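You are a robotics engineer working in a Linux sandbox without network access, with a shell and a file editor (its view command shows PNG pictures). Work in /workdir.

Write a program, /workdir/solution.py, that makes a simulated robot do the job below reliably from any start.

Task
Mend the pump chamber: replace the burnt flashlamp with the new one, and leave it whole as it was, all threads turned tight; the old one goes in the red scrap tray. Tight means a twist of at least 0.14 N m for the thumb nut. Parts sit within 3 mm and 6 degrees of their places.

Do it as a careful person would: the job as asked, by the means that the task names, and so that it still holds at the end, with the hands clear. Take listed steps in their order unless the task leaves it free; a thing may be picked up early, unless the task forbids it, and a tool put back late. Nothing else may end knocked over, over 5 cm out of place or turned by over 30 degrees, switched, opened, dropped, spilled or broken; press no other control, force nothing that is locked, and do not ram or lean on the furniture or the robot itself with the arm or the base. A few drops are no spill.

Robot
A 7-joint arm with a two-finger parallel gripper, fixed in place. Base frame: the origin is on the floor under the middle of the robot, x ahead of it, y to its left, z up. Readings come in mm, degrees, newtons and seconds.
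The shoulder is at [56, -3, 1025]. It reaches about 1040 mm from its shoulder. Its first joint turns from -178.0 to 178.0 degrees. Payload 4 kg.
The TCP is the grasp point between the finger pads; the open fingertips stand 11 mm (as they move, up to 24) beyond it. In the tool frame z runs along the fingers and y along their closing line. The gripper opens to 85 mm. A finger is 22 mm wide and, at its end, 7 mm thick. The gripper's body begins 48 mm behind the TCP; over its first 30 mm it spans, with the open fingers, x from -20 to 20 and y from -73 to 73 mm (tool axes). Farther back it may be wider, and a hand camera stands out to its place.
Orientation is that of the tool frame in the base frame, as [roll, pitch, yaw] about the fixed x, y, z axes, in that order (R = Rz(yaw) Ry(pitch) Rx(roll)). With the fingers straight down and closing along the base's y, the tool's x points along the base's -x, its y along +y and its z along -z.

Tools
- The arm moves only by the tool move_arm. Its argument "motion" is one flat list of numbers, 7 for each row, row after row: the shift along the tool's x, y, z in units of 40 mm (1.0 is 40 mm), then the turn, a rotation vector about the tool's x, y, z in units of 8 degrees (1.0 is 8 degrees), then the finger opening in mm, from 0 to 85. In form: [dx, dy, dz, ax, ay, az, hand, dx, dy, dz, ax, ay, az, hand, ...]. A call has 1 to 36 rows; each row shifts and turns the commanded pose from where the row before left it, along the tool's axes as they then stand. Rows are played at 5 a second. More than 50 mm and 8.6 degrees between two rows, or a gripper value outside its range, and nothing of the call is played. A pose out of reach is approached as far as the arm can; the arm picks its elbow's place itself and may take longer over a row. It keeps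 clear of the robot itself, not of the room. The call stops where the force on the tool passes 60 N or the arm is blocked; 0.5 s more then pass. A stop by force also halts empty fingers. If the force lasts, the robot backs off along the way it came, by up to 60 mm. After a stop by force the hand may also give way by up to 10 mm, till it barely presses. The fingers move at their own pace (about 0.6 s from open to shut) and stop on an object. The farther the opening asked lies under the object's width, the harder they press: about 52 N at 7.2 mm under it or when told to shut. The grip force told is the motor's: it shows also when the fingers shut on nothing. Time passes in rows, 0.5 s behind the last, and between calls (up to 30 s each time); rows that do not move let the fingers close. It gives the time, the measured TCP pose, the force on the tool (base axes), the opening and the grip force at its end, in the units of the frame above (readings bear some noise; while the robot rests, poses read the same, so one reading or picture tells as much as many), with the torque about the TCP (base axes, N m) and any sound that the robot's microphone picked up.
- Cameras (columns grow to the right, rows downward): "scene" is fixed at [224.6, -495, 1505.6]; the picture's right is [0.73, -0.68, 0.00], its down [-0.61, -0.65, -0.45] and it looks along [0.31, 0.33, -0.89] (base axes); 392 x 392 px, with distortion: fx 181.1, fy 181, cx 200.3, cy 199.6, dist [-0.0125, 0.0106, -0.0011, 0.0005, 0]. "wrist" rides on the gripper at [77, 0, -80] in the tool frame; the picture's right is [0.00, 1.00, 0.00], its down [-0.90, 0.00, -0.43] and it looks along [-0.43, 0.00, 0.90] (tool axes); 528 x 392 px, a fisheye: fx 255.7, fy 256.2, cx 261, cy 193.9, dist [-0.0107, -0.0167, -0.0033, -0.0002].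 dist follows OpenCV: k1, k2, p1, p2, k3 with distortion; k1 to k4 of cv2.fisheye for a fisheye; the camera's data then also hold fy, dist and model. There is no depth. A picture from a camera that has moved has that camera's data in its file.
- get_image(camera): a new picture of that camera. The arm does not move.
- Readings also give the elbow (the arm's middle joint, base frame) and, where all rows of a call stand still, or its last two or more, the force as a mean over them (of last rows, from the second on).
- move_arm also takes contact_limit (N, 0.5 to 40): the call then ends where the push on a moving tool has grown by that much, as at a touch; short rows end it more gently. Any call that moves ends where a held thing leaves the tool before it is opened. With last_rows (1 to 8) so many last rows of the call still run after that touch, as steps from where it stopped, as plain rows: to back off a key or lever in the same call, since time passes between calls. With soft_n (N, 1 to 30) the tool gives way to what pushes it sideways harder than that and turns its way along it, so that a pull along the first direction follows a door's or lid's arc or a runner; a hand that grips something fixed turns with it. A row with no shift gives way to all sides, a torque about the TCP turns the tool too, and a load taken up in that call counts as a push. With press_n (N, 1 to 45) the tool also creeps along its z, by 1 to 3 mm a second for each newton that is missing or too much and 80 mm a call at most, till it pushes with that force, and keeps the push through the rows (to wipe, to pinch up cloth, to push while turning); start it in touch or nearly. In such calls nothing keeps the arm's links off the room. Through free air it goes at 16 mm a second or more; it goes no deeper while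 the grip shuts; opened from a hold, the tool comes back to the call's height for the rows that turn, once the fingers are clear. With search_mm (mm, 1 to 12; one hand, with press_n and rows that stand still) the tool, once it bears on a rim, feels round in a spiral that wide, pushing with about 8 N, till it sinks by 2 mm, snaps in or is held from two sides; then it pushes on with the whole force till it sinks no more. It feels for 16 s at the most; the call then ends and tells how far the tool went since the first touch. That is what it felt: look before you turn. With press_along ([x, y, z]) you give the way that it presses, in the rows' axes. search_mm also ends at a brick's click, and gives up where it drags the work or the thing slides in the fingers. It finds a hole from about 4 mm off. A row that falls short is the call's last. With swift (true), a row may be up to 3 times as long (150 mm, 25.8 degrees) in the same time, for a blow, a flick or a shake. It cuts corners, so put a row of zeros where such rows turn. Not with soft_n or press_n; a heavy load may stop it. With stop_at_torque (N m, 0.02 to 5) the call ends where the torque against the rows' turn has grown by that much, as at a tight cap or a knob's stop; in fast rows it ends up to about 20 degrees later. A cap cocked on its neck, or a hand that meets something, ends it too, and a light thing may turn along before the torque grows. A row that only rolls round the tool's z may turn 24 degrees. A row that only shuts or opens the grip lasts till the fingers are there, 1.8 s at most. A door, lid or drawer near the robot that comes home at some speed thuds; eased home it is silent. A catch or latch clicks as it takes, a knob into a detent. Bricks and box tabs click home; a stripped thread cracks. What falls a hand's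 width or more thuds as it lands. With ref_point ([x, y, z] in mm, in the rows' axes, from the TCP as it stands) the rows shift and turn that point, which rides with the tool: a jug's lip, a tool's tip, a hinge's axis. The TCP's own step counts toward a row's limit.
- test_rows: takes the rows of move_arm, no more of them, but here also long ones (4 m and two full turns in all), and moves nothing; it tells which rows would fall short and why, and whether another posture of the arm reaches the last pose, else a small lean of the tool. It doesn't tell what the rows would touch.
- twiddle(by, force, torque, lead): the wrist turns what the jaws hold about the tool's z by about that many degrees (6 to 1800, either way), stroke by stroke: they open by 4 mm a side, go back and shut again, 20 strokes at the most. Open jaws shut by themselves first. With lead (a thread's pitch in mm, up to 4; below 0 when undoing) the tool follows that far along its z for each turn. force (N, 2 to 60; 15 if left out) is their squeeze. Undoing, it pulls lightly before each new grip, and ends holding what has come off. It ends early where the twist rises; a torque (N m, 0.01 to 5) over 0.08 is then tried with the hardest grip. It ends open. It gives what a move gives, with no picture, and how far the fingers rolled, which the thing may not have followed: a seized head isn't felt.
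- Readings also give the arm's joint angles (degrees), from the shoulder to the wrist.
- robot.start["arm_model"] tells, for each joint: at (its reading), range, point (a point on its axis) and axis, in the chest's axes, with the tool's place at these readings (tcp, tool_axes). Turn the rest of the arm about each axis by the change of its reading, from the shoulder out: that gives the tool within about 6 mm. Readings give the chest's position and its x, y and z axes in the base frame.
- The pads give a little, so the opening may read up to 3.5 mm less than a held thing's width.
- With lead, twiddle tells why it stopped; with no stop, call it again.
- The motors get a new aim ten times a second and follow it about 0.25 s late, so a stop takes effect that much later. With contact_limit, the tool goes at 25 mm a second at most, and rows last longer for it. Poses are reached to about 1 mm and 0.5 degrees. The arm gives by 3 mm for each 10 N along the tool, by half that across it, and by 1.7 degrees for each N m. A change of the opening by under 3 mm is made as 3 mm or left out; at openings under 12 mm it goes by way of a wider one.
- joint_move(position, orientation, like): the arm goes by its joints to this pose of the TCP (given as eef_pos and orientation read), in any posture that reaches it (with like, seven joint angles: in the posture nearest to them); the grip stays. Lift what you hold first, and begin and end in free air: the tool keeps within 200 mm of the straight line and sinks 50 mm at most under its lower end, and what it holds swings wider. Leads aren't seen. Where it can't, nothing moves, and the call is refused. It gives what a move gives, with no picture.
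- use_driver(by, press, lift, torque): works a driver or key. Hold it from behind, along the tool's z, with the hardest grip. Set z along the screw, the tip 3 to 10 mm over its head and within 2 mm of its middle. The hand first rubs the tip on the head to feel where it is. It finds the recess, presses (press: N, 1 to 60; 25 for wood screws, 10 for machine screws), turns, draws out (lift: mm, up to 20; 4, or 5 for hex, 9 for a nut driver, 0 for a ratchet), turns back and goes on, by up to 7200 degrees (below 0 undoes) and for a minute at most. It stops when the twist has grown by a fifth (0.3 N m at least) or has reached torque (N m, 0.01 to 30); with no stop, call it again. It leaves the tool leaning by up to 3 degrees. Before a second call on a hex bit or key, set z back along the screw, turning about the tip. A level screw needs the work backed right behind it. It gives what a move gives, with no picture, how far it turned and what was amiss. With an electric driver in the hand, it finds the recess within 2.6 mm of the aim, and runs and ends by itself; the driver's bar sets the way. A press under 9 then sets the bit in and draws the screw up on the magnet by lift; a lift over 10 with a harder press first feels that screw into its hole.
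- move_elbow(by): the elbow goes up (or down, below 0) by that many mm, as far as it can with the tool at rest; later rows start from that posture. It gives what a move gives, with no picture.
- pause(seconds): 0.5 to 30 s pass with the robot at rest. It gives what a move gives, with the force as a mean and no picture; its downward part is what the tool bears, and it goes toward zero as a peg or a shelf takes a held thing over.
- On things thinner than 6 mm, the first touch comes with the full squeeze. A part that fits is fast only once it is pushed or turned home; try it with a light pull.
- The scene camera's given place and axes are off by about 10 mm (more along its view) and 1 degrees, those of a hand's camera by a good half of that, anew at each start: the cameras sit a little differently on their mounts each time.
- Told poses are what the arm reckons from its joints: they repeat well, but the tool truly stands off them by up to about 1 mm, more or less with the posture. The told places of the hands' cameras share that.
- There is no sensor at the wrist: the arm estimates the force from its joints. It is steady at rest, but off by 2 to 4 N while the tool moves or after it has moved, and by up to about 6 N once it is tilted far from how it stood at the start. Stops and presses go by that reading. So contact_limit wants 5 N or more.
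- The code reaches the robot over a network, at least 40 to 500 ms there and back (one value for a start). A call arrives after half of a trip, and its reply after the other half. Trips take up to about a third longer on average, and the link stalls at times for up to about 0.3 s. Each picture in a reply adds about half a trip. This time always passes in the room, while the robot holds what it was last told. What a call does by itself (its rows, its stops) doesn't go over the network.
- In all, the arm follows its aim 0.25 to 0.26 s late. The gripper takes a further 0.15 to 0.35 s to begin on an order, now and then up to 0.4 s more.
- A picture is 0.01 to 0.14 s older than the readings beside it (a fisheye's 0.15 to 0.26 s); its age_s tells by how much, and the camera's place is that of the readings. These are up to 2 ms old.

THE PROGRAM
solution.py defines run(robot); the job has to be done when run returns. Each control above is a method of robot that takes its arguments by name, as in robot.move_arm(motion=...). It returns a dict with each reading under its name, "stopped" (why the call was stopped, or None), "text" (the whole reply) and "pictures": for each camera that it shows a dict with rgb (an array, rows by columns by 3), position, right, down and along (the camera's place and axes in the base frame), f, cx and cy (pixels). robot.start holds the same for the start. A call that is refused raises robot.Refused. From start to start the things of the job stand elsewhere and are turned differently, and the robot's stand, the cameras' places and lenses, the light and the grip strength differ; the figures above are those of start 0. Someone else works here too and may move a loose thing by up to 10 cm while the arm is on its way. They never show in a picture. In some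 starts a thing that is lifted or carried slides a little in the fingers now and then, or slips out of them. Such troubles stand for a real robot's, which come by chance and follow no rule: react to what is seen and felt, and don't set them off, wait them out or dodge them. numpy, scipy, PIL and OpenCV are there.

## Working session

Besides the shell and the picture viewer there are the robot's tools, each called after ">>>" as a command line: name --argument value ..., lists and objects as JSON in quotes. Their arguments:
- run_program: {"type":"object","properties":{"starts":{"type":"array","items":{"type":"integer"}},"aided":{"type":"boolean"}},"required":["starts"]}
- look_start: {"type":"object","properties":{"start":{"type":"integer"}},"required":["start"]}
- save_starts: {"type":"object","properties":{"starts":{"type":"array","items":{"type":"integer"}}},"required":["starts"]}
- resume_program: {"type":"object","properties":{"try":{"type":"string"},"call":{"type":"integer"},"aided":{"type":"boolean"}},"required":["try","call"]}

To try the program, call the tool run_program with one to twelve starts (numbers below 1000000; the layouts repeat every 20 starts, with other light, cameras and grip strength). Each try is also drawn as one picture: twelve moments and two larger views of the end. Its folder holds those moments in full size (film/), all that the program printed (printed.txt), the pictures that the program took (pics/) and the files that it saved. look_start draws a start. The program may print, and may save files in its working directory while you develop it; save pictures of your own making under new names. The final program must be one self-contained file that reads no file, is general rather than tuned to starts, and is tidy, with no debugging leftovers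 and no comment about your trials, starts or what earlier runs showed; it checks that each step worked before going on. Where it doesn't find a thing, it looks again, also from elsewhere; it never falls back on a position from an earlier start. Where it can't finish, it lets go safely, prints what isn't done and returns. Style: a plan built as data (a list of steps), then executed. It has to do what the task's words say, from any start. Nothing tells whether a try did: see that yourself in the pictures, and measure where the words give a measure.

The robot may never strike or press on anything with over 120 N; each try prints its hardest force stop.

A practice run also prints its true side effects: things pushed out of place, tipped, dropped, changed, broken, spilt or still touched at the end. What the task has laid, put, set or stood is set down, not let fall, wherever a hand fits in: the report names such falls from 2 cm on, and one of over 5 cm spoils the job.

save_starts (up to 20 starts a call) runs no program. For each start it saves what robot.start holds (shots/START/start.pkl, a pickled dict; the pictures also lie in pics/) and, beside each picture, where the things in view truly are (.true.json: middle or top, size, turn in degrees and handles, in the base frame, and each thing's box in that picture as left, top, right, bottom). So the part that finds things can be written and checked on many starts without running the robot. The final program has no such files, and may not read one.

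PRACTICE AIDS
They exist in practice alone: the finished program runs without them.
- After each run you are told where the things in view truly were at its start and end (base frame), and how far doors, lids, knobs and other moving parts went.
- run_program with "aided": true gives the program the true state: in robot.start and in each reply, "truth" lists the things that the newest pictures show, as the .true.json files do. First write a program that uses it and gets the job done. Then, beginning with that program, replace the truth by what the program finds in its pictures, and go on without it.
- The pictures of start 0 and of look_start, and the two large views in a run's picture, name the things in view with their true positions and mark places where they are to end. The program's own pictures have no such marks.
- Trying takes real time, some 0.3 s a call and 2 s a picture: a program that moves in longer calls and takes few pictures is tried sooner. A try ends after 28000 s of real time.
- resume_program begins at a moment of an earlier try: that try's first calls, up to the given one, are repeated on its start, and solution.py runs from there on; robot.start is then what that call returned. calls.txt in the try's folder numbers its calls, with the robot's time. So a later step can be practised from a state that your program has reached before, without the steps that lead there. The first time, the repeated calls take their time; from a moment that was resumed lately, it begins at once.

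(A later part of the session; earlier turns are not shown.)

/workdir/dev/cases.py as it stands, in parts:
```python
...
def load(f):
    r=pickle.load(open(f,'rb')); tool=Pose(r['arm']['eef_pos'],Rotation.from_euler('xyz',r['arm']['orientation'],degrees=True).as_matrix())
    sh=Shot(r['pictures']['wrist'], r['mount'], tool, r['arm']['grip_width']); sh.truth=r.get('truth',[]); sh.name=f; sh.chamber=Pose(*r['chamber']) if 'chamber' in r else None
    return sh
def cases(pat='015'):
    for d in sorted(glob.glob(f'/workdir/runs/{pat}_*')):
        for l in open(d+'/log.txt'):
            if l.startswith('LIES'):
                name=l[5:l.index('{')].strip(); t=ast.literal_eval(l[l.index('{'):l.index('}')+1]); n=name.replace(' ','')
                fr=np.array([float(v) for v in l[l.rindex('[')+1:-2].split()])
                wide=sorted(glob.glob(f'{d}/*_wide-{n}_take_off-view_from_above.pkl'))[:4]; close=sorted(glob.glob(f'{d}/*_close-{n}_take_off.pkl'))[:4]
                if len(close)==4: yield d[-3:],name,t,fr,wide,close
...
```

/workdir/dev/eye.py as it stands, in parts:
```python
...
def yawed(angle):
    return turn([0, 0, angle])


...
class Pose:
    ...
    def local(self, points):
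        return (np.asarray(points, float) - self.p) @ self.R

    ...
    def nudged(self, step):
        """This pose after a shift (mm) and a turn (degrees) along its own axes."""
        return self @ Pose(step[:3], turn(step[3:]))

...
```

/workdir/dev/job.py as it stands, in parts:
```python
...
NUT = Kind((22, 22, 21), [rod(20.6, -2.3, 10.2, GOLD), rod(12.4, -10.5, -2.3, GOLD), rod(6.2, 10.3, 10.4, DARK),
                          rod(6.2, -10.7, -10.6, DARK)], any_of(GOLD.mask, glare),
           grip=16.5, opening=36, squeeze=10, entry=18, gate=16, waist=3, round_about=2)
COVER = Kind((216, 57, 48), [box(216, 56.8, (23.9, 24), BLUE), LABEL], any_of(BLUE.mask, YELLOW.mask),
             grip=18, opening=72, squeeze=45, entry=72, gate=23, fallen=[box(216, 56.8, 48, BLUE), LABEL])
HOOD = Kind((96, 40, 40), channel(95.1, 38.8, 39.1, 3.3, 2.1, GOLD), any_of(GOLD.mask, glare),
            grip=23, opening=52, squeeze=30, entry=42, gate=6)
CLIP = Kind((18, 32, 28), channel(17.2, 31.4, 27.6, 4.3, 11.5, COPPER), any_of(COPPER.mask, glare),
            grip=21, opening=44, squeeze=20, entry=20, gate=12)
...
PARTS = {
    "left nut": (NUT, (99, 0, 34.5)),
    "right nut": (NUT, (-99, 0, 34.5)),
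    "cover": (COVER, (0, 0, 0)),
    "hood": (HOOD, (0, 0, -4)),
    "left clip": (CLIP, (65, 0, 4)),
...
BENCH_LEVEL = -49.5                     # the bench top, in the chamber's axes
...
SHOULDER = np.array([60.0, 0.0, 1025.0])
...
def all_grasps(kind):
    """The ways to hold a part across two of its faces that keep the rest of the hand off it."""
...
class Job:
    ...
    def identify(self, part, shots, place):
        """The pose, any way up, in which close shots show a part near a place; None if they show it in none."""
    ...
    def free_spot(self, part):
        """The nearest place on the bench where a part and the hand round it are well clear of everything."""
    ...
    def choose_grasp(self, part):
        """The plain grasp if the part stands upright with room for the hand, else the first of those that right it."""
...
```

```bash
cd /workdir && sed -n 520,1100p dev/job.py
```

```text
        """The heights of a part's middle when it stands on the bench, in the tray, in its seat or at its home."""
        standing = self.bench + part.kind.size[2] / 2
        return [standing, standing + TRAY_FLOOR, part.seat.p[2]] + ([part.home.p[2]] if part.home else [])

    def find_level(self, kind, centre, radius, levels, loose=False):
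        """Seeks a lamp or the tray round centre from more and more sides. A loose one may lie aslant."""
        length, width, height = kind.size
        sigma, shots = kind.sigma(8, 8, 8, 6, 6, 8) if loose else kind.sigma(8, 8, 0.5, 0, 0, 8), []
        for shot in self.survey(centre, radius):
            shots = shots[-1:] + [shot]
            if len(shots) > 1:
                guesses = seek(shots, (length, width, height / 5), kind.colour, centre, radius, levels)
                fits = [fit(shots, kind.solids, guess, sigma) for guess in guesses]
                pose, share = max(fits, key=lambda found: found[1], default=(None, 0))
                if share > SEEN + 0.05:
                    return pose
        return None

    def guesses(self, part, shots, centre, radius):
        """Rough poses round centre at which the shots show a part's colour where no other part accounts for it."""
        kind, span = part.kind, radius + np.linalg.norm(part.kind.size) / 2
        grid = lattice([centre[0] + [-span, span], centre[1] + [-span, span],
                        (self.bench, self.bench + max(130, kind.size[0] + 15))],
                       np.clip(span / 35, 2, min(kind.size) / 4.5))
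        filled = carve(shots, kind.colour, grid)
        for other in self.parts.values():
            if other is not part and other.kind not in LAMPS:
                filled[(np.abs(other.pose.local(grid)) < np.array(other.kind.size) / 2 + 3).all(-1)] = 0
        return tumble(grid, filled, kind.fallen or kind.solids, self.rng)

    def identify(self, part, shots, place):
        """The pose, any way up, in which close shots show a part near a place; None if they show it in none."""
        kind, solids, size = part.kind, part.kind.fallen or part.kind.solids, np.array(part.kind.size)
        corners, tried, found = np.vstack([solid.points for solid in solids]), [], []

        def weigh(guess):
            if not any(kind.alike(guess, other) for other in tried):
                tried.append(guess)
                pose, share = fit(shots, solids, guess, kind.sigma(4, 4, 4, 10, 10, 10))
                sunk = pose.place(corners)[:, 2].min() < self.bench - 2.5
                found.append((evidence(shots, solids, pose) * (0.3 if sunk else 0.9), share, pose))
                flat = kind.laid_flat(pose, self.bench)
                pose, share = fit(shots, solids, flat, kind.level_sigma(flat, 4, 8), (6, 3, 1.5))
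                found.append((evidence(shots, solids, pose), share, pose))

        for guess in [part.pose] + self.guesses(part, shots, place, 20):
            if len(tried) < 9:
                weigh(guess)
        best = max(found, key=lambda entry: entry[0])[2]
        for quarter in QUARTER_TURNS:
            if np.abs(np.abs(quarter) @ size - size).max() < 15:
                weigh(Pose(best.p, best.R @ quarter))
        score, share, pose = max(found, key=lambda entry: entry[0])
        others = [other for other in self.parts.values() if other is not part and other.kind is kind]
        mistaken = any(np.linalg.norm(pose.p - other.pose.p) < 12 for other in others)
        return pose if share > SEEN and score > 50 and not mistaken else None

    def find_loose(self, part):
        """Seeks a part that may have fallen over, first where it was and then all over the bench."""
        centre = part.pose.p
        near = self.views_round(centre)
        for radius in (100, 300):
            shots, places = near if radius < 200 else list(itertools.islice(self.survey(centre, radius), 4)), []
            for guess in self.guesses(part, shots, centre, radius):
                if len(places) < 3 and all(np.linalg.norm(guess.p - p) > 15 + max(part.kind.size) / 2 for p in places):
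                    places.append(guess.p)
                    close = near if np.linalg.norm((guess.p - centre)[:2]) < 30 else self.views_round(guess.p)
                    pose = self.identify(part, close, guess.p)
                    if pose:
                        return pose
        return None

    def search(self, part):
        """Finds a part anew that is not where or as it was."""
        kind, levels = part.kind, self.levels(part)
        if kind in LAMPS:
            heights = np.arange(levels[0], part.seat.p[2] + kind.entry + 8, 10)
            pose = (self.find_level(kind, part.pose.p, 140, heights, loose=True)
                    or self.find_level(kind, part.pose.p, 300, heights, loose=True))
        else:
            pose = self.find_loose(part)
        if not pose:
            raise Trouble(f"the {part.name} is nowhere to be seen")
        if kind.round_about == 2:
            across = pose.local(pose.p + (np.cross(UP, pose.R[:, 2]) if 10 < pose.tilt < 170 else part.seat.R[:, 1]))
            pose = pose.nudged([0, 0, 0, 0, 0, np.degrees(np.arctan2(-across[0], across[1]))])
        elif pose.R[:, 0] @ part.seat.R[:, 0] < 0:
            pose = pose.nudged([0, 0, 0, 0, 0, 180])
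        level = min(levels, key=lambda level: abs(level - pose.p[2]))
        if abs(level - pose.p[2]) < 3 and pose.tilt < 6:
            pose = Pose([*pose.p[:2], level], yawed(pose.yaw))
        part.pose, part.lost = pose, False

    def confirm(self, part, reaches=(8, 4, 2, 1.5)):
        """Takes a picture, tells whether the part is about where it is thought to be, and refines that place."""
        kind = part.kind
        solids = kind.fallen if kind.fallen and part.pose.tilt > 10 else kind.solids
        pose, share = fit([self.arm.look()], solids, part.pose, kind.level_sigma(part.pose, 4, 3), reaches)
        there = share > SEEN and np.linalg.norm(pose.p - part.pose.p) < 10
        if there:
            part.pose = pose
        return there

    def check_load(self):
        """Makes sure that the part is still held, and follows it if it has slid in the fingers."""
        kind = self.held.kind
        if self.arm.width < self.grasp.squeeze + 2:
            raise Dropped("it is no longer in the fingers")
        if not self.grasp.plain:
            return
        expected = self.arm.tool @ self.in_hand
        sigma = (1.5, 0.1, 0.4, 0, 0.3, 0) if kind in LAMPS else (1, 0.1, 3, 0, 3, 0)
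        pose, share = fit([self.arm.look()], kind.solids, expected, kind.sigma(*sigma), (12, 6, 3, 1.5))
        slide = expected.step_to(pose)
        if share > SEEN and (np.linalg.norm(slide[:3]) > 1.2 or abs(slide[4]) > 2):
            self.in_hand = self.arm.tool.inverse() @ pose

    def is_seated(self, part, slack=2.0):
        """Looks whether a part lies in its seat; if it seems not to, once more from further along."""
        kind, shots = part.kind, []
        sigma = kind.sigma(1, 1, 1, 0, 0.5, 1) if kind in LAMPS else kind.sigma(0.7, 1, 3, 2, 2, 1)
        for along in (0, 45):
            self.travel(within_reach(part.seat @ Pose([along, 0, kind.grip + 50], DOWN)))
            shots.append(self.arm.look())
            pose, share = fit(shots, kind.solids, part.seat, sigma)
            if share > 0.35 and np.abs(part.seat.local(pose.p)).max() < slack and pose.tilt < 3:
                part.pose = part.seat
                return True
        return False

    # Room

    def obstacles(self, without=None):
        blocks = [Block(self.chamber @ Pose([x, y, 0]), length, width, BENCH_LEVEL, top)
                  for x, y, length, width, top in FIXTURES]
        rest = self.parts["new lamp"].home
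        blocks += [body_block(TRAY, self.tray)] if self.tray else []
        blocks += [Block(rest, 172, 52, -26, 7)] if rest else []
        return blocks + [body_block(part.kind, part.pose) for part in self.parts.values() if part is not without]

    def relief(self, margin, without=None, floor=0):
        return Relief(self.obstacles(without), margin, self.chamber.p, self.bench + floor)

    def righting(self, part):
        return Righting(part, self.obstacles(part) + self.bad_spots, self.chamber)

    def free_spot(self, part):
        """The nearest place on the bench where a part and the hand round it are well clear of everything."""
        kind, lamp, cover = part.kind, self.parts["new lamp"], self.parts["cover"]
        length, width, height = kind.size
        (x0, x1), (y0, y1) = BENCH
        x, y = (v.ravel() for v in np.meshgrid(np.arange(x0 + length / 2, x1 - length / 2, 3.0),
                                               np.arange(y1 - width / 2, y0 + width / 2, -3.0)))
        spots = Pose(self.chamber.place(np.c_[x, y, np.full(len(x), BENCH_LEVEL + height / 2)]), self.chamber.R)
        standing = self.obstacles(part)
        wanted = self.bad_spots + hand_blocks(NEW_LAMP, lamp.pose) + hand_blocks(OLD_LAMP, self.tray)
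        if kind is NUT and cover.in_chamber:
            room = self.free_spot(cover)
            wanted += [body_block(COVER, room), sight_block(COVER, room)] + hand_blocks(COVER, room)
        gap = np.minimum(least_gap(hand_blocks(kind, spots) + [sight_block(kind, spots)], standing),
                         least_gap([body_block(kind, spots)], standing + wanted) - 5)
        stretch = overreach(Pose(spots.p + [0, 0, kind.grip + 50], DOWN))
        if kind is COVER:
            cost = np.hypot(0.3 * x, y1 - y)
        else:
            cost = np.hypot(0.5 * x, y) + 2 * np.maximum(np.maximum(x - x1, y - y1) + 45, 0)
        cost += 10 * np.maximum(12 - gap, 0) + np.maximum(stretch + 80, 0) + 1e5 * ((gap < 2) | (stretch > 0))
        if cost.min() > 1e5:
            raise Trouble(f"there is no room for the {part.name}")
        return Pose(spots.p[cost.argmin()], spots.R)

    # Picking up

    def ways_round(self, kind, pose):
        """A lamp's pose turned so that the hand over it is within reach and its last joint well within its range."""
        if not 20 < (pose.yaw - bearing(pose.p)) % 360 <= 200:
            pose = pose.nudged([0, 0, 0, 0, 0, 180])
        for lean in sorted(range(-30, 31, 2), key=abs):
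            leaned = pose.nudged([0, 0, 0, lean, 0, 0])
            if overreach((leaned @ kind.plain_grasp().pose).raised(45)) < 0:
                return leaned
        return pose

    def choose_grasp(self, part):
        """The plain grasp if the part stands upright with room for the hand, else the first of those that right it."""
        kind = part.kind
        if kind in LAMPS:
            part.pose = self.ways_round(kind, part.pose)
        if kind in LAMPS or part.in_chamber:
            return kind.plain_grasp()
        if part.pose.tilt < 4 and part.knocks < 2:
            relief = self.relief(0, part)
            for angle in (0, 45, -45, 90, 135, 180) if kind is NUT else (0, 180):
                tool = part.pose @ kind.plain_grasp(angle).pose
                in_range = 15 < (part.pose.yaw + angle - bearing(tool.p)) % 360 < 345
                if in_range and relief.headroom(tool.place(hand_points(kind.opening))) > 0:
                    if kind is NUT:
                        part.pose, angle = part.pose.nudged([0, 0, 0, 0, 0, angle]), 0
                    return kind.plain_grasp(angle)
        return self.righting(part).first_grasp(self.rng)

    def approach(self, part, grasp):
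        """Brings the open fingers round a part, looking at it on the way. Tells whether it is between them."""
        def backed_off(distance):
            return part.pose @ grasp.pose @ Pose([0, 0, -distance])

        self.travel(within_reach(backed_off(grasp.depth + 35)), grasp.opening)
        if not self.confirm(part):
            return False
        self.arm.go(backed_off(grasp.depth))
        if not self.confirm(part):
            return False
        touched = self.arm.go(backed_off(0), step=5, contact_limit=9)
        if self.confirm(part, (5, 2, 1.5)) and np.linalg.norm(self.arm.tool.p - backed_off(0).p) < 3:
            return True
        part.knocks += touched
        self.arm.go(self.arm.tool @ Pose([0, 0, -grasp.depth]), step=10)
        return False

    def unscrew(self, part):
        force = 30
        for _ in range(8):
            stopped, _ = self.arm.twiddle(by=-1800, force=force, lead=-THREAD_PITCH)
            if "come off" in stopped:
                self.arm.opening = part.kind.squeeze
                return
            if stopped:
                force = 60
        raise Trouble(f"the {part.name} does not come off")

    def pick_up(self, part, grasp):
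        """Shuts the fingers on the part that is between them, frees it and lifts it a little."""
        kind, in_chamber = part.kind, part.in_chamber
        if not part.handled and part.home:
            part.home = kind.laid_flat(part.pose, part.pose.p[2] - kind.size[2] / 2)
        elif not part.handled and np.linalg.norm(part.pose.p - part.seat.p) < 3:
            part.seat.p[:2] = part.pose.p[:2]       # the seat as the camera sees it from the gripping pose
        part.handled, part.knocks = True, 0
        if kind is NUT and in_chamber:
            self.unscrew(part)
            in_hand, sigma = grasp.pose.inverse(), (1, 0.5, 3, 0, 0, 0)
        else:
            self.arm.set_fingers(grasp.squeeze)
            in_hand = (self.arm.tool.inverse() @ part.pose).squared_to(np.array([0.0, 1.0, 0.0]))
            in_hand.p[1], sigma = 0, (1.5, 1, 0.2, 0, 0, 0.1)
        if not max(grasp.width - 4, grasp.squeeze + 2) < self.arm.width < grasp.width + 2.5:
            self.arm.set_fingers(grasp.opening)
            self.arm.go(self.arm.tool @ Pose([0, 0, -grasp.depth]), step=10)
            part.lost, part.knocks = True, 1
            raise Trouble(f"the fingers did not close on the {part.name}")
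        if grasp.plain:
            tool = self.arm.tool
            pose, share = fit([self.arm.look()], kind.solids, tool @ in_hand, kind.sigma(*sigma), (6, 3, 2, 1.5))
            in_hand = tool.inverse() @ pose if share > SEEN else in_hand
        self.held, self.grasp, self.in_hand = part, grasp, in_hand
        self.arm.go(self.arm.tool.raised(10 + in_chamber * kind.entry), step=6)

    def fetch(self, part):
        """Takes a part in the plain grasp, wherever it is and however it lies, unless it is so held already."""
        for _ in range(9):
            if self.held and not self.grasp.plain:
                self.set_aside()
            if self.held:
                return
            if part.lost:
                self.search(part)
            grasp = self.choose_grasp(part)
            if self.approach(part, grasp):
                self.pick_up(part, grasp)
            else:
                part.lost = True
        raise Trouble(f"the fingers do not get round the {part.name}")

    # Setting down

    def lower_onto(self, pose):
        """Lowers the held part until it bears. Gives how far over the pose that is."""
        height = self.arm.tool.p[2] - self.tool_for(pose).p[2]
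        if not self.arm.sink(height + 10, 6 if self.grasp.plain and self.held.kind is not COVER else 8):
            self.check_load()
            raise Trouble(f"nothing bears the {self.held.name} there")
        return self.arm.tool.p[2] - self.tool_for(pose).p[2]

    def let_go(self, opening=None):
        """Opens the fingers and draws them back off the part."""
        self.held.pose, self.held = self.arm.tool @ self.in_hand, None
        self.arm.set_fingers(opening or self.grasp.opening)
        self.arm.go(self.arm.tool @ Pose([0, 0, -self.grasp.depth - 4]), step=10)

    def set_down(self, pose, opening=None):
        """Sets the held part down on a level place, unless something is in the way there."""
        part = self.held
        self.cross_to(self.tool_for(pose))
        self.check_load()
        if self.arm.go(self.tool_for(pose, 8), step=5, contact_limit=8) or self.lower_onto(pose) > 7:
            self.bad_spots.append(body_block(part.kind, pose))
            self.arm.go(self.arm.tool.raised(12), step=6)
            raise Trouble(f"something is in the way of the {part.name}")
        if part.kind in LAMPS and pose.tilt > 3:
            self.arm.go(self.arm.tool.raised(2))
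        self.let_go(opening)
        part.pose = Pose([*part.pose.p[:2], pose.p[2]], part.pose.squared_to(UP).R)

    def set_aside(self):
        """Sets the held part down out of the way; one that had fallen over, a step nearer to standing upright."""
        part = self.held
        if not self.grasp.plain:
            self.set_down(self.righting(part).place_for(self.grasp))
            part.lost = part.pose.p[2] < self.bench + 35    # seen afresh, unless it is too tall to look at from above
            return
        self.set_down(self.ways_round(part.kind, part.home) if part.home else self.free_spot(part))
        if not self.confirm(part):
            self.search(part)

    def insert(self, seat):
        """Lowers the held part into a seat; where it bears too early, lifts it and tries a little to the side."""
        part, kind = self.held, self.held.kind
        self.cross_to(self.tool_for(seat, kind.entry + 10))
        for nudge in NUDGES:
            self.check_load()
            aim = seat @ Pose([*(nudge if kind in LAMPS else nudge[::-1]), 0])
            if not self.arm.go(self.tool_for(aim, kind.gate + 3), step=3, contact_limit=7):
                self.arm.line_up(self.tool_for(aim, kind.gate + 3))
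                if self.lower_onto(aim) < (4 if kind is CLIP else 2.8):
                    return
            height = self.arm.tool.p[2] - self.tool_for(seat).p[2]
            self.arm.go(self.arm.tool.raised(max(6, kind.gate + 5 - height)), step=5)
        self.arm.go(self.tool_for(seat, kind.entry + 15), step=6)
        raise Trouble(f"the {part.name} does not go into its seat")

    def press_home(self, part, snaps):
        """Presses on a clip with the shut fingertips until it is heard to snap."""
        over = part.seat @ Pose([0, 0, part.kind.size[2] / 2 + fingertip(0) + 4], DOWN)
        self.arm.set_fingers(0)
        self.arm.go(over, step=5)
        for force in (20, 30, 40, 45):
            self.arm.play([np.zeros(6)] * 10, press_n=force)
            if self.arm.snaps > snaps:
                break
        self.arm.go(over.raised(15), step=5)
        if self.arm.snaps == snaps:
            raise Trouble(f"the {part.name} does not snap in")

    def screw_down(self, part):
        """Turns the held nut until it stands the torque twice over without going on."""
        part.pose, self.held, refusals = part.seat, None, 0
        for _ in range(10):
            stopped, rolled = self.arm.twiddle(by=1800, force=30, lead=THREAD_PITCH, torque=NUT_TORQUE)
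            refusals = refusals + 1 if "torque" in stopped or "too hard" in stopped else 0
            if refusals > 1 and (rolled < 30 or refusals > 2):
                break
        self.arm.set_fingers(part.kind.opening)
        self.arm.go(self.arm.tool.raised(35), step=10)
        if refusals < 2:
            raise Trouble(f"the {part.name} does not come tight")

    # The steps

    def spot_chamber(self):
        """A first, rough pose of the chamber, by the label on its cover."""
        for x, y in ((440, -20), (400, -280), (400, 240), (600, -20), (280, -20)):
            axes = Rotation.from_matrix(hand_axes(180, SURVEY_LEAN)).as_euler("xyz", degrees=True)
            self.arm.call("joint_move", position=[x, y, 1185], orientation=axes.tolist(),
                          like=[float(bearing(np.array([x, y, 0]))), 0, 0, 70, 0, 80, 0])
            shots = [self.arm.look()]
            for guess in seek(shots, (85, 28, 24), YELLOW.mask, shots[0].camera.p, 300, range(880, 1020, 12))[:3]:
                pose, share = fit(shots, COVER.solids, guess, [10, 10, 20, 0, 0, 8], (10, 5, 3, 1.5))
                if share > SEEN:
                    return pose.nudged([0, 0, 0, 0, 0, 180 * (pose.local(SHOULDER)[1] < 0)]), shots
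        raise Trouble("the chamber is nowhere to be seen")

    def measure_chamber(self, _):
        """Finds the chamber, and from views all round it both its pose and the camera's seat on its mount."""
        self.arm.mount[:] = 0
        chamber, shots = self.spot_chamber()
        for position, roll, lean in CALIBRATION_VIEWS + WORKING_VIEWS:
            self.arm.go(within_reach(chamber @ Pose(position, hand_axes(roll, lean))))
            shots.append(self.arm.look())
            chamber, share = fit(shots, SHUT_CHAMBER, chamber, [10, 10, 10, 0, 0, 3], (20, 10, 4, 1.5), calibrate=True)
        chamber, share = fit(shots[1:], SHUT_CHAMBER, chamber, [10, 10, 10, 0, 0, 3], (3, 2, 1.5), calibrate=True)
        if share < 0.6:
            raise Trouble("the views of the chamber do not agree")
        self.chamber, _ = fit(shots[-len(WORKING_VIEWS):], SHUT_CHAMBER, chamber, [1, 1, 0, 0, 0, 0.3], (2, 1.5))
        self.bench = self.chamber.p[2] + BENCH_LEVEL
        for name, (_, seat) in PARTS.items():
            self.parts[name].pose = self.parts[name].seat = self.chamber @ Pose(seat)
        self.parts["new lamp"].seat = self.parts["burnt lamp"].seat

    def find_on_bench(self, kind, levels, name):
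        for centre in ((-190, 70, 0), (190, 70, 0), (-190, -200, 0)):
            pose = self.find_level(kind, self.chamber.place(centre), 300, levels)
            if pose:
                return pose
        raise Trouble(f"the {name} is nowhere to be seen")

    def find_tray(self, _=None):
        self.tray = self.find_on_bench(TRAY, [self.bench + TRAY.size[2] / 2], "scrap tray")

    def find_new_lamp(self, part):
        part.pose = part.home = self.find_on_bench(NEW_LAMP, [self.bench + REST_HEIGHT + 6], part.name)

    def take_off(self, part):
        self.fetch(part)
        self.set_aside()

    def scrap(self, part):
        """Lays a lamp in the tray, wherever that stands by now."""
        self.fetch(part)
        for _ in range(3):
            bed = self.ways_round(part.kind, Pose([*self.tray.p[:2], self.levels(part)[1]], self.tray.R))
            self.cross_to(self.tool_for(bed, 35))
            pose, share = fit([self.arm.look()], TRAY.solids, self.tray, [5, 5, 0.5, 0, 0, 3], (12, 6, 3, 1.5))
            if share > 0.3 and np.linalg.norm(pose.p - self.tray.p) < 10:
                break
            self.find_tray()
        self.set_down(bed, opening=19)
        if not self.in_tray(part, self.confirm(part, (12, 6, 3, 1.5))):
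            raise Trouble(f"the {part.name} is not in the tray")

    def in_tray(self, part, just_seen=False):
        if not just_seen:
            self.find_tray()
            self.search(part)
        place = np.abs(self.tray.local(part.pose.place([[-77, 0, 0], [77, 0, 0]])))
        return (place < np.array(TRAY.size) / 2).all()

    def put_on(self, part):
        """Seats a part and makes it fast. After a failed try it is set aside and gripped afresh."""
        if self.held:
            self.set_aside()
        self.fetch(part)
        snaps = self.arm.snaps
        self.insert(part.seat.raised(THREAD_LENGTH * (part.kind is NUT)))
        if part.kind is NUT:
            self.screw_down(part)
        else:
            self.let_go()
        if part.kind is CLIP and self.is_seated(part, slack=3.5):
            self.press_home(part, snaps)
        elif not self.is_seated(part):
            part.lost = True
            raise Trouble(f"the {part.name} does not lie in its seat")

    def check_scrap(self, part):
        if self.held or not self.in_tray(part):
            self.scrap(part)

    def withdraw(self, _=None):
        self.view_from_above(self.chamber.place([0, 150, 0]), 250)

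    # Carrying out a plan

    def attempt(self, action, part):
        """Does one step, afresh after trouble. Gives the last trouble if it never worked."""
        for _ in range(6):
            try:
                return action(self, part)
            except Trouble as trouble:
                last = trouble
                if isinstance(trouble, Dropped) and self.held:
                    self.held.pose, self.held.lost = self.arm.tool @ self.in_hand, True
                    self.held = None
        return last

    def put_down_here(self, _):
        if self.held:
            self.arm.sink(self.arm.tool.p[2] - self.bench, 8)
            self.let_go()

    def give_up(self):
        """Sets down what is held and gets the hand clear."""
        if self.held:
            self.attempt(lambda job, _: job.held and job.set_aside(), None)
        if self.held:
            self.attempt(Job.put_down_here, None)
        if self.bench:
            self.attempt(Job.withdraw, None)


PLAN = [
    ("measure the chamber", Job.measure_chamber, None),
    ("find the scrap tray", Job.find_tray, None),
    ("find the {}", Job.find_new_lamp, "new lamp"),
    ("unscrew the {}", Job.take_off, "right nut"),
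    ("unscrew the {}", Job.take_off, "left nut"),
    ("lift off the {}", Job.take_off, "cover"),
    ("lift off the {}", Job.take_off, "hood"),
    ("pull off the {}", Job.take_off, "left clip"),
    ("pull off the {}", Job.take_off, "right clip"),
    ("lay the {} in the scrap tray", Job.scrap, "burnt lamp"),
    ("lay the {} in the chamber", Job.put_on, "new lamp"),
    ("snap on the {}", Job.put_on, "right clip"),
    ("snap on the {}", Job.put_on, "left clip"),
    ("put on the {}", Job.put_on, "hood"),
    ("put on the {}", Job.put_on, "cover"),
    ("screw the {} tight", Job.put_on, "left nut"),
    ("screw the {} tight", Job.put_on, "right nut"),
    ("see that the {} is still in the tray", Job.check_scrap, "burnt lamp"),
    ("take the hand away", Job.withdraw, None),
]


def run(robot):
    job = Job(robot)
    for index, (_, action, name) in enumerate(PLAN):
        trouble = job.attempt(action, job.parts.get(name))
        if trouble:
            job.give_up()
            print(f"Stopped, as {trouble}. Not done:", "; ".join(words.format(n) for words, _, n in PLAN[index:]))
            return
    print("The flashlamp is replaced, the chamber is whole and the burnt lamp lies in the scrap tray.")
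```

```bash
cd /workdir && cat dev/probe.py dev/drop.py dev/cases.py dev/build.sh dev/sm.sh dev/mont.py; ls runs | head -100
```

```text
# ======== dev instrumentation (never in the final program)
import pickle as _pk, sys as _sys, traceback as _tb
_LOG = open('log.txt', 'w')
def log(*a): print(*a, file=_LOG, flush=True)
def _f(v, n=1): return '[' + ' '.join('%.*f' % (n, x) for x in np.ravel(v)) + ']'
def _who(skip=('call', 'play', 'look', '_call', '_look', '_fit', '<listcomp>', '<lambda>', 'attempt', '_attempt', 'run', '_run', '<module>')):
    f = _sys._getframe(1); out = []
    while f and f.f_code.co_name != 'attempt':
        if f.f_code.co_name not in skip and not f.f_code.co_name.startswith('_'): out.append(f.f_code.co_name)
        f = f.f_back
    return '.'.join(out[::-1][-4:])
_S = {'n': 0, 'step': '', 'job': None, 'seen': set()}
_call0 = Arm.call
def _call(self, control, **kw):
    try: return _call0(self, control, **kw)
    finally:
        r = self.reply
        extra = [l[:160] for l in r['text'].split('\n') if not l.startswith(('clock','eef_pos','orientation','contact_force','torque:','grip_width','grasp_force','joint angles','elbow','chest','joints allow','mean force','stopped'))]
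        log('   ', _who(), r['clock'], _f(r['eef_pos']), _f(r['orientation']), 'F', _f(r['contact_force'], 0), 'w', r['grip_width'], r['grasp_force'], (r['stopped'] or '')[:90], extra or '')
Arm.call = _call
def _look(self):
    rep = dict(self.robot.get_image(camera='wrist')); rep['arm'] = {k: v for k, v in self.reply.items() if k != 'pictures'}
    rep['mount'] = self.mount.copy(); j = _S['job']; _S['n'] += 1
    if j.chamber: rep['chamber'] = (j.chamber.p, j.chamber.R)
    name = '%03d_%s_%s' % (_S['n'], _S['step'], _who().replace('.', '-'))
    _pk.dump(rep, open(name + '.pkl', 'wb')); log('  pic', name)
    for t in rep.get('truth', []):
        st = (t['name'], tuple(t.get('centre', t.get('top'))), t.get('yaw'), t.get('tilt'))
        if st not in _S['seen']: _S['seen'].add(st); log('        truth', st)
    sh = Shot(rep['pictures']['wrist'], self.mount, self.tool, self.width); sh.truth = rep.get('truth', [])
    return sh
Arm.look = _look
_fit0 = fit
def fit(shots, solids, guess, *a, **kw):
    pose, share = _fit0(shots, solids, guess, *a, **kw)
    log('  fit', _who(), 'share %.2f' % share, 'step', _f(guess.step_to(pose)), 'at', _f(pose.p), 'yaw %.1f' % pose.yaw, _f(shots[0].mount, 2) if kw.get('calibrate') else '')
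    return pose, share
_lower0 = Job.lower_onto
def _lower(self, pose):
    h = _lower0(self, pose); e = pose.local((self.arm.tool @ self.in_hand).p); e2 = self.held.seat.local((self.arm.tool @ self.in_hand).p)
    log('  TOUCH', _S['step'], 'h %.1f' % h, 'off aim', _f(e[:2]), 'off seat', _f(e2[:2]) if abs(e2[:2]).max() < 9 else '-'); return h
Job.lower_onto = _lower
_attempt0 = Job.attempt
def _attempt(self, action, part):
    _S['job'] = self; _S['step'] = action.__name__.strip('<>') + ('-' + part.name.replace(' ', '') if part else '')
    log('=== STEP', _S['step'])
    def _act(job, p):
        try: return action(job, p)
        except Trouble as t: log('!!! TROUBLE', _S['step'], t); _S['troubles'] = _S.get('troubles', 0) + 1; raise
    return _attempt0(self, _act, part)
Job.attempt = _attempt
_run0 = run
def run(robot):
    try: _run0(robot); log('END')
    except Exception: log('CRASH', _tb.format_exc()); raise

# ---- dev: drop every part instead of setting it aside, then photograph it
_rng = None
_NAMES = {'left nut': 'nut', 'right nut': 'nut', 'cover': 'cover', 'hood': 'hood', 'left clip': 'clip', 'right clip': 'clip', 'burnt lamp': 'burnt'}
def _drop(self):
    global _rng
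    if _rng is None: _rng = np.random.default_rng(int(abs(self.arm.mount[0]) * 1e6))
    part = self.held; kind = part.kind
    try: spot = self.free_spot(part)
    except Trouble: spot = self.chamber @ Pose([0, 100, -30])
    q = self.chamber.local(spot.p); q[1] = min(q[1], 120); q[0] = min(q[0], 70)
    near = _rng.random() < (0.35 if kind in (CLIP, HOOD, COVER) else 0.0)
    if near: q[:2] = _rng.uniform(-60, 60), _rng.uniform(40, 65)
    spot = Pose(self.chamber.place(q), spot.R)
    t = self.tool_for(spot)
    lean = [_rng.uniform(-60, 60), _rng.uniform(-15, 15) if kind is COVER else _rng.uniform(-25, 50), 0]
    if kind is OLD_LAMP: lean = [0, 0, 0]
    t = Pose([*t.p[:2], self.bench + 170], t.R @ turn([0, 0, _rng.uniform(-20, 20)]))
    self.travel(within_reach(t)); t = within_reach(Pose(t.p, t.R @ turn(lean))); self.arm.go(t)
    dz = _rng.uniform(30, 60) if kind is not OLD_LAMP else _rng.uniform(0, 120)
    self.arm.go(t.raised(-dz), step=5, contact_limit=8)
    where = self.arm.tool @ self.in_hand
    log('DROP', part.name, 'near', near, 'lean', _f(lean), 'centre over bench %.0f' % (where.p[2] - self.bench))
    self.held = None
    try: self.arm.set_fingers(85)
    except Trouble: pass
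    self.arm.go(self.arm.tool.raised(50))
    _S['step'] = 'wide-' + part.name.replace(' ', '')
    shots = [self.view_from_above(self.chamber.place(self.chamber.local(where.p) + np.r_[side, 0] * 140), 186) for side in ((0.4, 0), (-0.4, 0), (0, 0.5), (0, -0.5))]
    others = [o.pose.p for o in self.parts.values() if o.kind is kind and o is not part]
    ts = [t for s in shots for t in s.truth if _NAMES[part.name] in t['name'] and 'centre' in t and all(np.linalg.norm(np.array(t['centre']) - o) > 12 for o in others)]
    if not ts: log('GONE', part.name); part.pose = Pose([0, 900, 0]); return
    t = ts[0]; part.pose = Pose(t['centre'], yawed(t['yaw'])); log('LIES', part.name, t, 'from', _f(where.p))
    _S['step'] = 'close-' + part.name.replace(' ', '')
    c = part.pose.p + _rng.normal(0, 6, 3)
    for roll in (45, 135, 225, 315):
        axes = hand_axes(bearing(c) + roll)
        self.travel(within_reach(Pose([*(c + 35 * axes[:, 0])[:2], max(self.bench + 136, c[2] + 90)], axes)))
        self.arm.look()
Job.set_aside = _drop
PLAN[9] = ('drop {}', Job.take_off, 'burnt lamp'); del PLAN[10:]
import pickle,glob,re,ast,numpy as np,cv2,sys
import sol
from sol import *
def load(f):
    r=pickle.load(open(f,'rb')); tool=Pose(r['arm']['eef_pos'],Rotation.from_euler('xyz',r['arm']['orientation'],degrees=True).as_matrix())
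    sh=Shot(r['pictures']['wrist'], r['mount'], tool, r['arm']['grip_width']); sh.truth=r.get('truth',[]); sh.name=f; sh.chamber=Pose(*r['chamber']) if 'chamber' in r else None
    return sh
def cases(pat='015'):
    for d in sorted(glob.glob(f'/workdir/runs/{pat}_*')):
        for l in open(d+'/log.txt'):
            if l.startswith('LIES'):
                name=l[5:l.index('{')].strip(); t=ast.literal_eval(l[l.index('{'):l.index('}')+1]); n=name.replace(' ','')
                fr=np.array([float(v) for v in l[l.rindex('[')+1:-2].split()])
                wide=sorted(glob.glob(f'{d}/*_wide-{n}_take_off-view_from_above.pkl'))[:4]; close=sorted(glob.glob(f'{d}/*_close-{n}_take_off.pkl'))[:4]
                if len(close)==4: yield d[-3:],name,t,fr,wide,close
def tile(ims,cols,out='/workdir/m.png'):
    h=max(m.shape[0] for m in ims); w=max(m.shape[1] for m in ims); rows=-(-len(ims)//cols)
    W=np.zeros((h*rows,w*cols,3),np.uint8)
    for i,m in enumerate(ims): W[i//cols*h:i//cols*h+m.shape[0], i%cols*w:i%cols*w+m.shape[1]]=m
    cv2.imwrite(out,W)
def patch(sh,centre,mm,size=130,img=None,pts=None):
    c=sh.project(np.array(centre,float)); r=mm*255/np.linalg.norm(sh.camera.p-centre); k=size/(2*r)
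    M=np.array([[k,0,size/2-k*c[0]],[0,k,size/2-k*c[1]]])
    im=cv2.warpAffine(np.clip(sh.rgb[:,:,::-1] if img is None else img,0,255).astype(np.uint8),M,(size,size),flags=cv2.INTER_CUBIC)
    for p,col in (pts or []): cv2.circle(im,tuple(np.round(M@[*p,1]).astype(int).tolist()),0,col,-1)
    return im
#!/bin/bash
# build.sh [dev]
cd /workdir/dev
cat head.py eye.py job.py > ../solution.py
cp ../solution.py sol.py
[ "$1" = dev ] && cat probe.py >> ../solution.py
python -m py_compile ../solution.py && wc -l ../solution.py; rm -rf ../__pycache__
#!/bin/bash
# summary of a run number
for d in /workdir/runs/$1_start*; do
  echo "## ${d##*/} $(grep -c '^  pic' $d/log.txt) pics; $(tail -1 $d/log.txt | cut -c1-80)"
  grep -E "TOUCH put_on" $d/log.txt | sed 's/put_on-//' | awk '{if($2!=p){printf "%s%s:", (p?" | ":"   "), $2; p=$2}; printf " %s", $4} END{print ""}'
  grep -E "TROUBLE|CRASH" $d/log.txt | cut -c1-140 | uniq -c
  grep -E "^  fit .*search" $d/log.txt | awk '{print $2}' | sed 's/.search.*//' | uniq | tr '\n' ' ' | sed 's/^/   searches: /'; echo
done
import sys, cv2, numpy as np
# usage: mont.py out cols scale files...
out, cols, sc = sys.argv[1], int(sys.argv[2]), float(sys.argv[3])
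ims=[]
for f in sys.argv[4:]:
    crop=None
    if '@' in f: f,c=f.split('@'); crop=list(map(int,c.split(',')))
    m=cv2.imread(f) if f.endswith('png') else np.ascontiguousarray(list(__import__('pickle').load(open(f,'rb'))['pictures'].values())[0]['rgb'][:,:,::-1])
    if crop: m=m[crop[1]:crop[3],crop[0]:crop[2]]
    m=cv2.resize(m,None,fx=sc,fy=sc,interpolation=cv2.INTER_CUBIC)
    cv2.putText(m,'/'.join(f.split('/')[-2:])[-30:],(4,14),0,0.45,(0,255,255),1)
    ims.append(m)
h=max(m.shape[0] for m in ims); w=max(m.shape[1] for m in ims)
rows=-(-len(ims)//cols)
W=np.zeros((h*rows,w*cols,3),np.uint8)
for i,m in enumerate(ims): W[i//cols*h:i//cols*h+m.shape[0], i%cols*w:i%cols*w+m.shape[1]]=m
cv2.imwrite(out,W)
002_start1
003_start0
004_start0
005_start0
006_start0
007_start0
008_start0
009_start0
010_start21
010_start22
010_start23
010_start24
010_start25
010_start26
010_start27
010_start28
010_start29
010_start30
010_start31
010_start32
011_start40
011_start41
011_start42
011_start43
011_start44
011_start45
011_start46
011_start47
011_start48
011_start49
011_start50
011_start51
012_start40
012_start41
012_start45
013_start60
013_start62
013_start69
014_start60
014_start62
014_start64
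014_start65
014_start70
014_start72
014_start73
014_start75
014_start76
014_start78
015_start100
015_start101
015_start102
015_start103
015_start104
015_start105
015_start106
015_start107
015_start108
015_start109
015_start111
015_start113
```

```bash
cd /workdir/dev && cat > v1.py <<'EOF'
# offline: identify on the dropped cases
import time, sys
from cases import *
class FakeRobot:
    start={}
    class Refused(Exception): pass
def mkjob(chamber):
    j=Job(FakeRobot()); j.chamber=chamber; j.bench=chamber.p[2]+BENCH_LEVEL
    for name,(_,seat) in PARTS.items(): j.parts[name].pose=j.parts[name].seat=chamber@Pose(seat)
    return j
if __name__=='__main__':
  ims=[]
  for s,name,t,fr,wide,close in cases():
    if name=='burnt lamp': continue
    shots=[load(f) for f in close]
    j=mkjob(shots[0].chamber); part=j.parts[name]
    c=np.array(t['centre'])
    part.pose=Pose(c+[30,20,30],j.chamber.R)
    t0=time.time()
    pose=j.identify(part,shots,c+np.random.default_rng(1).normal(0,4,3))
    dt=time.time()-t0
    if pose is None: print(s,name,'NONE',t.get('tilt'),np.round(c), '%.1fs'%dt); continue
    print(s,name,'err',np.round(pose.p-c,1),'tilt %.0f true %s'%(pose.tilt,t.get('tilt')),'z %.0f'%c[2],'%.1fs'%dt,flush=True)
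EOF
timeout 560 python v1.py
```

```text
100 right nut err [0.3 0.1 1.5] tilt 180 true 180 z 910 6.5s
100 left nut err [34.3 19.1  1.3] tilt 180 true 180 z 910 5.4s
100 cover err [ 0.1 -0.3  0.5] tilt 0 true 0 z 925 6.1s
100 hood err [-0.5  0.3  0.9] tilt 90 true 90 z 920 5.9s
100 left clip err [0.1 0.1 0.5] tilt 0 true 0 z 915 4.3s
100 right clip err [-0.4 -0.6  0.5] tilt 90 true 90 z 910 3.9s
101 right nut err [-0.2  0.1 -0.1] tilt 90 true 90 z 912 4.3s
101 left nut err [-0.1 -0.2  0.3] tilt 90 true 90 z 911 4.3s
101 cover err [-0.1 -0.   0.4] tilt 0 true 0 z 925 5.4s
101 hood err [-0.1  0.4  0.8] tilt 90 true 90 z 921 5.4s
101 left clip err [-0.6  0.5  0.4] tilt 90 true 90 z 917 5.4s
101 right clip err [0.  0.4 0.3] tilt 90 true 90 z 917 5.9s
103 right nut err [0.  0.4 0.4] tilt 90 true 94 z 912 4.6s
104 right nut err [-0.6 -0.9  2.2] tilt 90 true 90 z 911 3.8s
104 left nut err [ 0.4 -0.3  1.3] tilt 90 true 90 z 912 4.7s
104 cover err [ 0.4 -0.4  1.4] tilt 0 true 0 z 925 4.5s
104 hood err [-0.2 -0.1  2.4] tilt 90 true 90 z 920 5.2s
105 right nut err [0.7 0.7 1.5] tilt 90 true 90 z 912 4.8s
105 left nut err [0.4 0.4 2.3] tilt 67 true 63 z 911 4.2s
105 cover err [0.6 0.6 1.2] tilt 0 true 0 z 925 4.1s
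105 left clip err [-0.1  1.1  1.5] tilt 90 true 90 z 910 3.9s
106 right nut err [-0.6 -0.3  0.4] tilt 64 true 62 z 911 4.0s
106 left nut err [-0.7 -0.4  0.6] tilt 180 true 176 z 911 4.2s
106 cover err [ 0.2 -0.2  0.1] tilt 0 true 0 z 925 4.8s
106 hood NONE 68 [ 616. -119.  944.] 4.6s
107 right nut NONE 90 [ 980. -279.  911.] 1.6s
107 left nut err [ 0.3 -1.3  1.4] tilt 180 true 180 z 910 4.4s
107 cover err [ 0.5 -0.1  0.3] tilt 0 true 0 z 925 5.1s
107 hood err [1.  0.3 0.6] tilt 90 true 90 z 921 4.0s
108 right nut err [-0.4  0.1  1. ] tilt 180 true 180 z 910 5.1s
108 left nut err [0.2 0.6 0.9] tilt 180 true 180 z 910 4.9s
108 cover err [ 0.2  0.4 -0.1] tilt 180 true 180 z 925 4.1s
108 hood err [ 0.1 -0.6  0.4] tilt 90 true 90 z 920 4.2s
108 left clip err [ 0.7  0.5 -0. ] tilt 90 true 90 z 917 4.7s
108 right clip err [-0.2  0.2 -0. ] tilt 90 true 90 z 910 4.1s
109 right nut err [-0.1  0.5  0.3] tilt 90 true 90 z 911 4.3s
109 left nut err [-0.8  0.8  1.2] tilt 180 true 180 z 910 4.2s
109 cover err [0.  0.2 0. ] tilt 0 true 0 z 925 4.1s
109 hood err [-1.   0.3  0.7] tilt 55 true 125 z 935 3.9s
109 left clip err [0.  0.8 0.3] tilt 90 true 90 z 910 4.2s
111 right nut err [ 0.2 -0.6  0.8] tilt 90 true 90 z 912 4.0s
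111 left nut err [-22.9  15.8   0.8] tilt 90 true 90 z 912 4.4s
111 cover err [ 0.1 -0.8  1.2] tilt 23 true 24 z 934 4.4s
111 hood err [ 0.6 -0.4  0.8] tilt 90 true 90 z 921 3.9s
111 left clip err [-0.2 -1.   1.6] tilt 180 true 180 z 914 3.8s
113 right nut err [ 0.3 -0.4  2.3] tilt 180 true 180 z 910 4.3s
113 left nut err [0.3 0.1 1.6] tilt 90 true 90 z 911 4.3s
113 cover err [0.8 0.4 1.1] tilt 0 true 0 z 925 4.2s
113 hood err [0.8 0.2 2.3] tilt 90 true 90 z 920 4.0s
113 left clip err [0.3 0.3 1.5] tilt 90 true 90 z 910 4.0s
113 right clip err [ 0.5 -0.4  1.4] tilt 90 true 90 z 917 4.5s
```

```bash
cd /workdir/dev && ls ../shots | head -30; ls ../shots/0 ../shots/0/pics 2>/dev/null; python - <<'EOF'
import json,glob
for f in sorted(glob.glob('/workdir/shots/0/**/*.true.json',recursive=True))[:1]:
    print(f); d=json.load(open(f)); 
    for t in (d if isinstance(d,list) else d.get('things',d)): print(t)
EOF
cat u5.py | head -60
```

```text
0
1
10
11
12
13
14
15
16
17
18
19
2
3
4
5
6
7
8
9
../shots/0:
pics
start.pkl

../shots/0/pics:
000_scene.json
000_scene.png
000_scene.true.json
000_wrist.json
000_wrist.png
000_wrist.true.json
/workdir/shots/0/pics/000_scene.true.json
{'name': 'new flashlamp', 'centre': [416.0, -298.0, 926.0], 'size': [154.0, 12.0, 12.0], 'yaw': -89.0, 'tilt': 0, 'foot_top_z': [920.0, 932.0], 'box': [188, 191, 221, 223]}
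{'name': 'chamber cover', 'centre': [560.0, -10.0, 950.0], 'size': [216.0, 57.0, 48.0], 'yaw': -90.0, 'tilt': 0, 'foot_top_z': [926.0, 974.0], 'box': [161, 115, 205, 159]}
{'name': 'thumb nut', 'centre': [560.0, 89.0, 984.0], 'size': [22.0, 22.0, 21.0], 'yaw': -90.0, 'tilt': 0, 'foot_top_z': [974.0, 995.0], 'box': [164, 114, 170, 120]}
{'name': 'thumb nut', 'centre': [560.0, -109.0, 984.0], 'size': [22.0, 22.0, 21.0], 'yaw': -90.0, 'tilt': 0, 'foot_top_z': [974.0, 995.0], 'box': [195, 140, 202, 147]}
{'name': 'red scrap tray', 'top': [541.0, -300.0, 904.0], 'size': [188.0, 78.0], 'yaw': -69.0}
{'name': 'lamp rest', 'centre': [416.0, -298.0, 914.0], 'size': [170.0, 50.0, 29.0], 'yaw': -89.0, 'tilt': 0, 'foot_top_z': [900.0, 929.0], 'box': [183, 190, 226, 230]}
{'name': 'scrap tray', 'centre': [541.0, -300.0, 911.0], 'size': [200.0, 90.0, 22.0], 'yaw': -69.0, 'tilt': 0, 'foot_top_z': [900.0, 922.0], 'box': [200, 169, 258, 209]}
from cases import *
import time
from u2 import BODY
import u4
for s, name, t, fr, wide, close in cases():
    if 'lamp' in name or sys.argv[1] not in name: continue
    kind = PARTS[name][0]; shots = [load(f) for f in wide]; bench = shots[0].chamber.p[2] + BENCH_LEVEL
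    solids, colour = BODY[kind]; r = 140 + kind.size[0] / 2; t0 = time.time()
    props = u4.propose(shots, solids, colour, np.array([fr[0] - r, fr[1] - r, bench]), [fr[0] + r, fr[1] + r, bench + 130], max(4, kind.size[0] / 36))
    out = []
    for p, sc in props:
        if all(np.linalg.norm(p.p - o.p) > max(20, kind.size[0] / 2) for o, _ in out): out.append((p, sc))
    near = lambda p: min(((np.linalg.norm(p.p - u['centre']), u['name'].split()[-1]) for sh in shots for u in sh.truth if 'centre' in u))
    print(s, '%-10s' % name, 'moved %3.0f' % np.linalg.norm((fr - t['centre'])[:2]), ' | '.join('%.2f %s' % (sc, 'TRUE %.0f' % np.linalg.norm(p.p - t['centre']) if np.linalg.norm(p.p - t['centre']) < 15 else '%.0f %s' % near(p)) for p, sc in out[:4]), '%.0fs' % (time.time() - t0), flush=True)
```

```bash
cd /workdir/dev && cat > lay.py <<'EOF'
import json,time,sys
from v1 import *
def layout(n):
    d=json.load(open(f'/workdir/shots/{n}/pics/000_scene.true.json'))
    T={t['name']:t for t in d}
    c=T['chamber cover']; ch=Pose(c['centre'],yawed(c['yaw']))
    if ch.local(SHOULDER)[1]<0: ch=ch.nudged([0,0,0,0,0,180])
    j=mkjob(ch); j.parts['new lamp'].seat=j.parts['burnt lamp'].seat
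    t=T['scrap tray']; j.tray=Pose(t['centre'],yawed(t['yaw']))
    l=T['new flashlamp']; p=j.parts['new lamp']; p.pose=p.home=Pose(l['centre'],yawed(l['yaw']))
    return j
ORDER=["right nut","left nut","cover","hood","left clip","right clip"]
def park(j,upto=6):
    for n in ORDER[:upto]:
        p=j.parts[n]; p.pose=j.free_spot(p)
if __name__=='__main__':
  for k in (NUT,COVER,HOOD,CLIP): print(k.size,len(all_grasps(k)))
  for n in range(20):
    j=layout(n); park(j)
    out=[]
    for name in ORDER[::-1]:
        p=j.parts[name]; t0=time.time(); g=j.choose_grasp(p); out.append('%s:%s'%(name.replace(' ',''),'plain' if g.plain else 'OTHER')+' '+str(np.round(j.chamber.local(p.pose.p)[:2]).astype(int)))
        p.pose=p.seat
    print(n,np.round(j.chamber.p[:2]),*out,flush=True)
EOF
timeout 560 python lay.py
```

```text
(22, 22, 21) 124
(216, 57, 48) 124
(96, 40, 40) 156
(18, 32, 28) 124Traceback (most recent call last):
  File "/workdir/dev/lay.py", line 19, in <module>
    j=layout(n); park(j)
  File "/workdir/dev/lay.py", line 5, in layout
    T={t['name']:t for t in d}
       ~^^^^^^^^
TypeError: string indices must be integers, not 'str'
```

```bash
cd /workdir/dev && sed -i "s/    T={t\['name'\]:t for t in d}/    d=d['things'] if isinstance(d,dict) else d\n    T={t['name']:t for t in d}/" lay.py && timeout 560 python lay.py
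```

```text
(22, 22, 21) 124
(216, 57, 48) 124
(96, 40, 40) 156
(18, 32, 28) 124
0 [560. -10.] rightclip:plain [85 86] leftclip:plain [-134  140] hood:plain [-38  82] cover:plain [  1 158] leftnut:plain [ 33 109] rightnut:plain [-144   82]Traceback (most recent call last):
  File "/workdir/dev/lay.py", line 20, in <module>
    j=layout(n); park(j)
  File "/workdir/dev/lay.py", line 10, in layout
    t=T['scrap tray']; j.tray=Pose(t['centre'],yawed(t['yaw']))
      ~^^^^^^^^^^^^^^
KeyError: 'scrap tray'
```

```bash
cd /workdir/dev && python - <<'EOF'
import re
s=open('lay.py').read()
s=s.replace("""    T={t['name']:t for t in d}
""","""    d2=json.load(open(f'/workdir/shots/{n}/pics/000_wrist.true.json')); d2=d2['things'] if isinstance(d2,dict) else d2
    T={t['name']:t for t in d+d2}
    if 'scrap tray' not in T and 'red scrap tray' in T: r=T['red scrap tray']; T['scrap tray']={'centre':[*r['top'][:2],911],'yaw':r['yaw']}
    if 'scrap tray' not in T or 'new flashlamp' not in T or 'chamber cover' not in T: return None
""")
s=s.replace("    j=layout(n); park(j)\n","    j=layout(n)\n    if j is None: print(n,'-'); continue\n    park(j)\n")
open('lay.py','w').write(s)
EOF
timeout 560 python lay.py
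```

```text
(22, 22, 21) 124
(216, 57, 48) 124
(96, 40, 40) 156
(18, 32, 28) 124
0 [560. -10.] rightclip:plain [85 86] leftclip:plain [-134  140] hood:plain [-38  82] cover:plain [  1 158] leftnut:plain [ 33 109] rightnut:plain [-144   82]
1 [610. -60.] rightclip:plain [-68  86] leftclip:plain [-167   14] hood:plain [ 1 82] cover:plain [  1 158] leftnut:plain [-162  121] rightnut:plain [-171   67]
2 [ 610. -110.] rightclip:plain [-278   89] leftclip:plain [-356  140] hood:plain [-212   85] cover:plain [-221  158] leftnut:plain [-144  100] rightnut:plain [-174   46]
3 [ 510. -110.] rightclip:plain [-32  83] leftclip:plain [ 1 83] hood:plain [-221   85] cover:plain [  1 158] leftnut:plain [-144   91] rightnut:plain [-174   37]
4 [610. -10.] rightclip:plain [-167  113] leftclip:plain [-131   95] hood:plain [ 1 82] cover:plain [  1 158] leftnut:plain [-213   61] rightnut:plain [-174   55]
5 [660. -60.] rightclip:plain [-134  140] leftclip:plain [-68  86] hood:plain [ 1 82] cover:plain [  1 158] leftnut:plain [-171   31] rightnut:plain [-144   82]
6 [660. -60.] rightclip:plain [-221   92] leftclip:plain [-68  86] hood:plain [ 1 82] cover:plain [  1 158] leftnut:plain [-183   85] rightnut:plain [-144   82]
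7 [610. -60.] rightclip:plain [-32  83] leftclip:plain [ 1 83] hood:plain [-251   58] cover:plain [  1 158] leftnut:plain [-144   82] rightnut:plain [-174   25]
8 [510. -10.] rightclip:plain [-134  140] leftclip:plain [-68  86] hood:plain [ 1 82] cover:plain [  1 158] leftnut:plain [-177   52] rightnut:plain [-144   82]
9 [ 660. -110.] rightclip:plain [-134  140] leftclip:plain [-68  86] hood:plain [ 1 82] cover:plain [  1 158] leftnut:plain [-183   58] rightnut:plain [-144   82]
10 [560. -10.] rightclip:plain [-251    8] leftclip:plain [-140   86] hood:plain [-422   16] cover:plain [-362  158] leftnut:plain [-213    4] rightnut:plain [-174    4]
11 [660. -10.] rightclip:plain [-134  140] leftclip:plain [-68  86] hood:plain [ 1 82] cover:plain [  1 158] leftnut:plain [-174   49] rightnut:plain [-144   82]
12 [660.  90.] rightclip:plain [-134  140] leftclip:plain [-68  86] hood:plain [ 1 82] cover:plain [  1 158] leftnut:plain [-180   70] rightnut:plain [-144   82]
13 [ 560. -110.] rightclip:plain [-68  86] leftclip:plain [-251   65] hood:plain [ 1 82] cover:plain [  1 158] leftnut:plain [-213   58] rightnut:plain [-174   58]
14 [510.  40.] rightclip:plain [91 86] leftclip:plain [-68  86] hood:plain [ 1 82] cover:plain [  1 158] leftnut:plain [-144   97] rightnut:plain [-174   43]
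15 [460.  90.] rightclip:plain [-68  86] leftclip:plain [-131   92] hood:plain [ 1 82] cover:plain [  1 158] leftnut:plain [-213   55] rightnut:plain [-174   49]
16 [510.  40.] rightclip:plain [91 86] leftclip:plain [-68  86] hood:plain [ 1 82] cover:plain [  1 158] leftnut:plain [-144  100] rightnut:plain [-174   46]
17 [660. -10.] rightclip:plain [91 86] leftclip:plain [-68  86] hood:plain [ 1 82] cover:plain [  1 158] leftnut:plain [-180   76] rightnut:plain [-144   82]
18 [610. -60.] rightclip:plain [-167  110] leftclip:plain [-131   92] hood:plain [ 1 82] cover:plain [  1 158] leftnut:plain [-213   55] rightnut:plain [-174   52]
19 [560.  40.] rightclip:plain [91 86] leftclip:plain [-68  86] hood:plain [ 1 82] cover:plain [  1 158] leftnut:plain [-159  136] rightnut:plain [-144   82]
```

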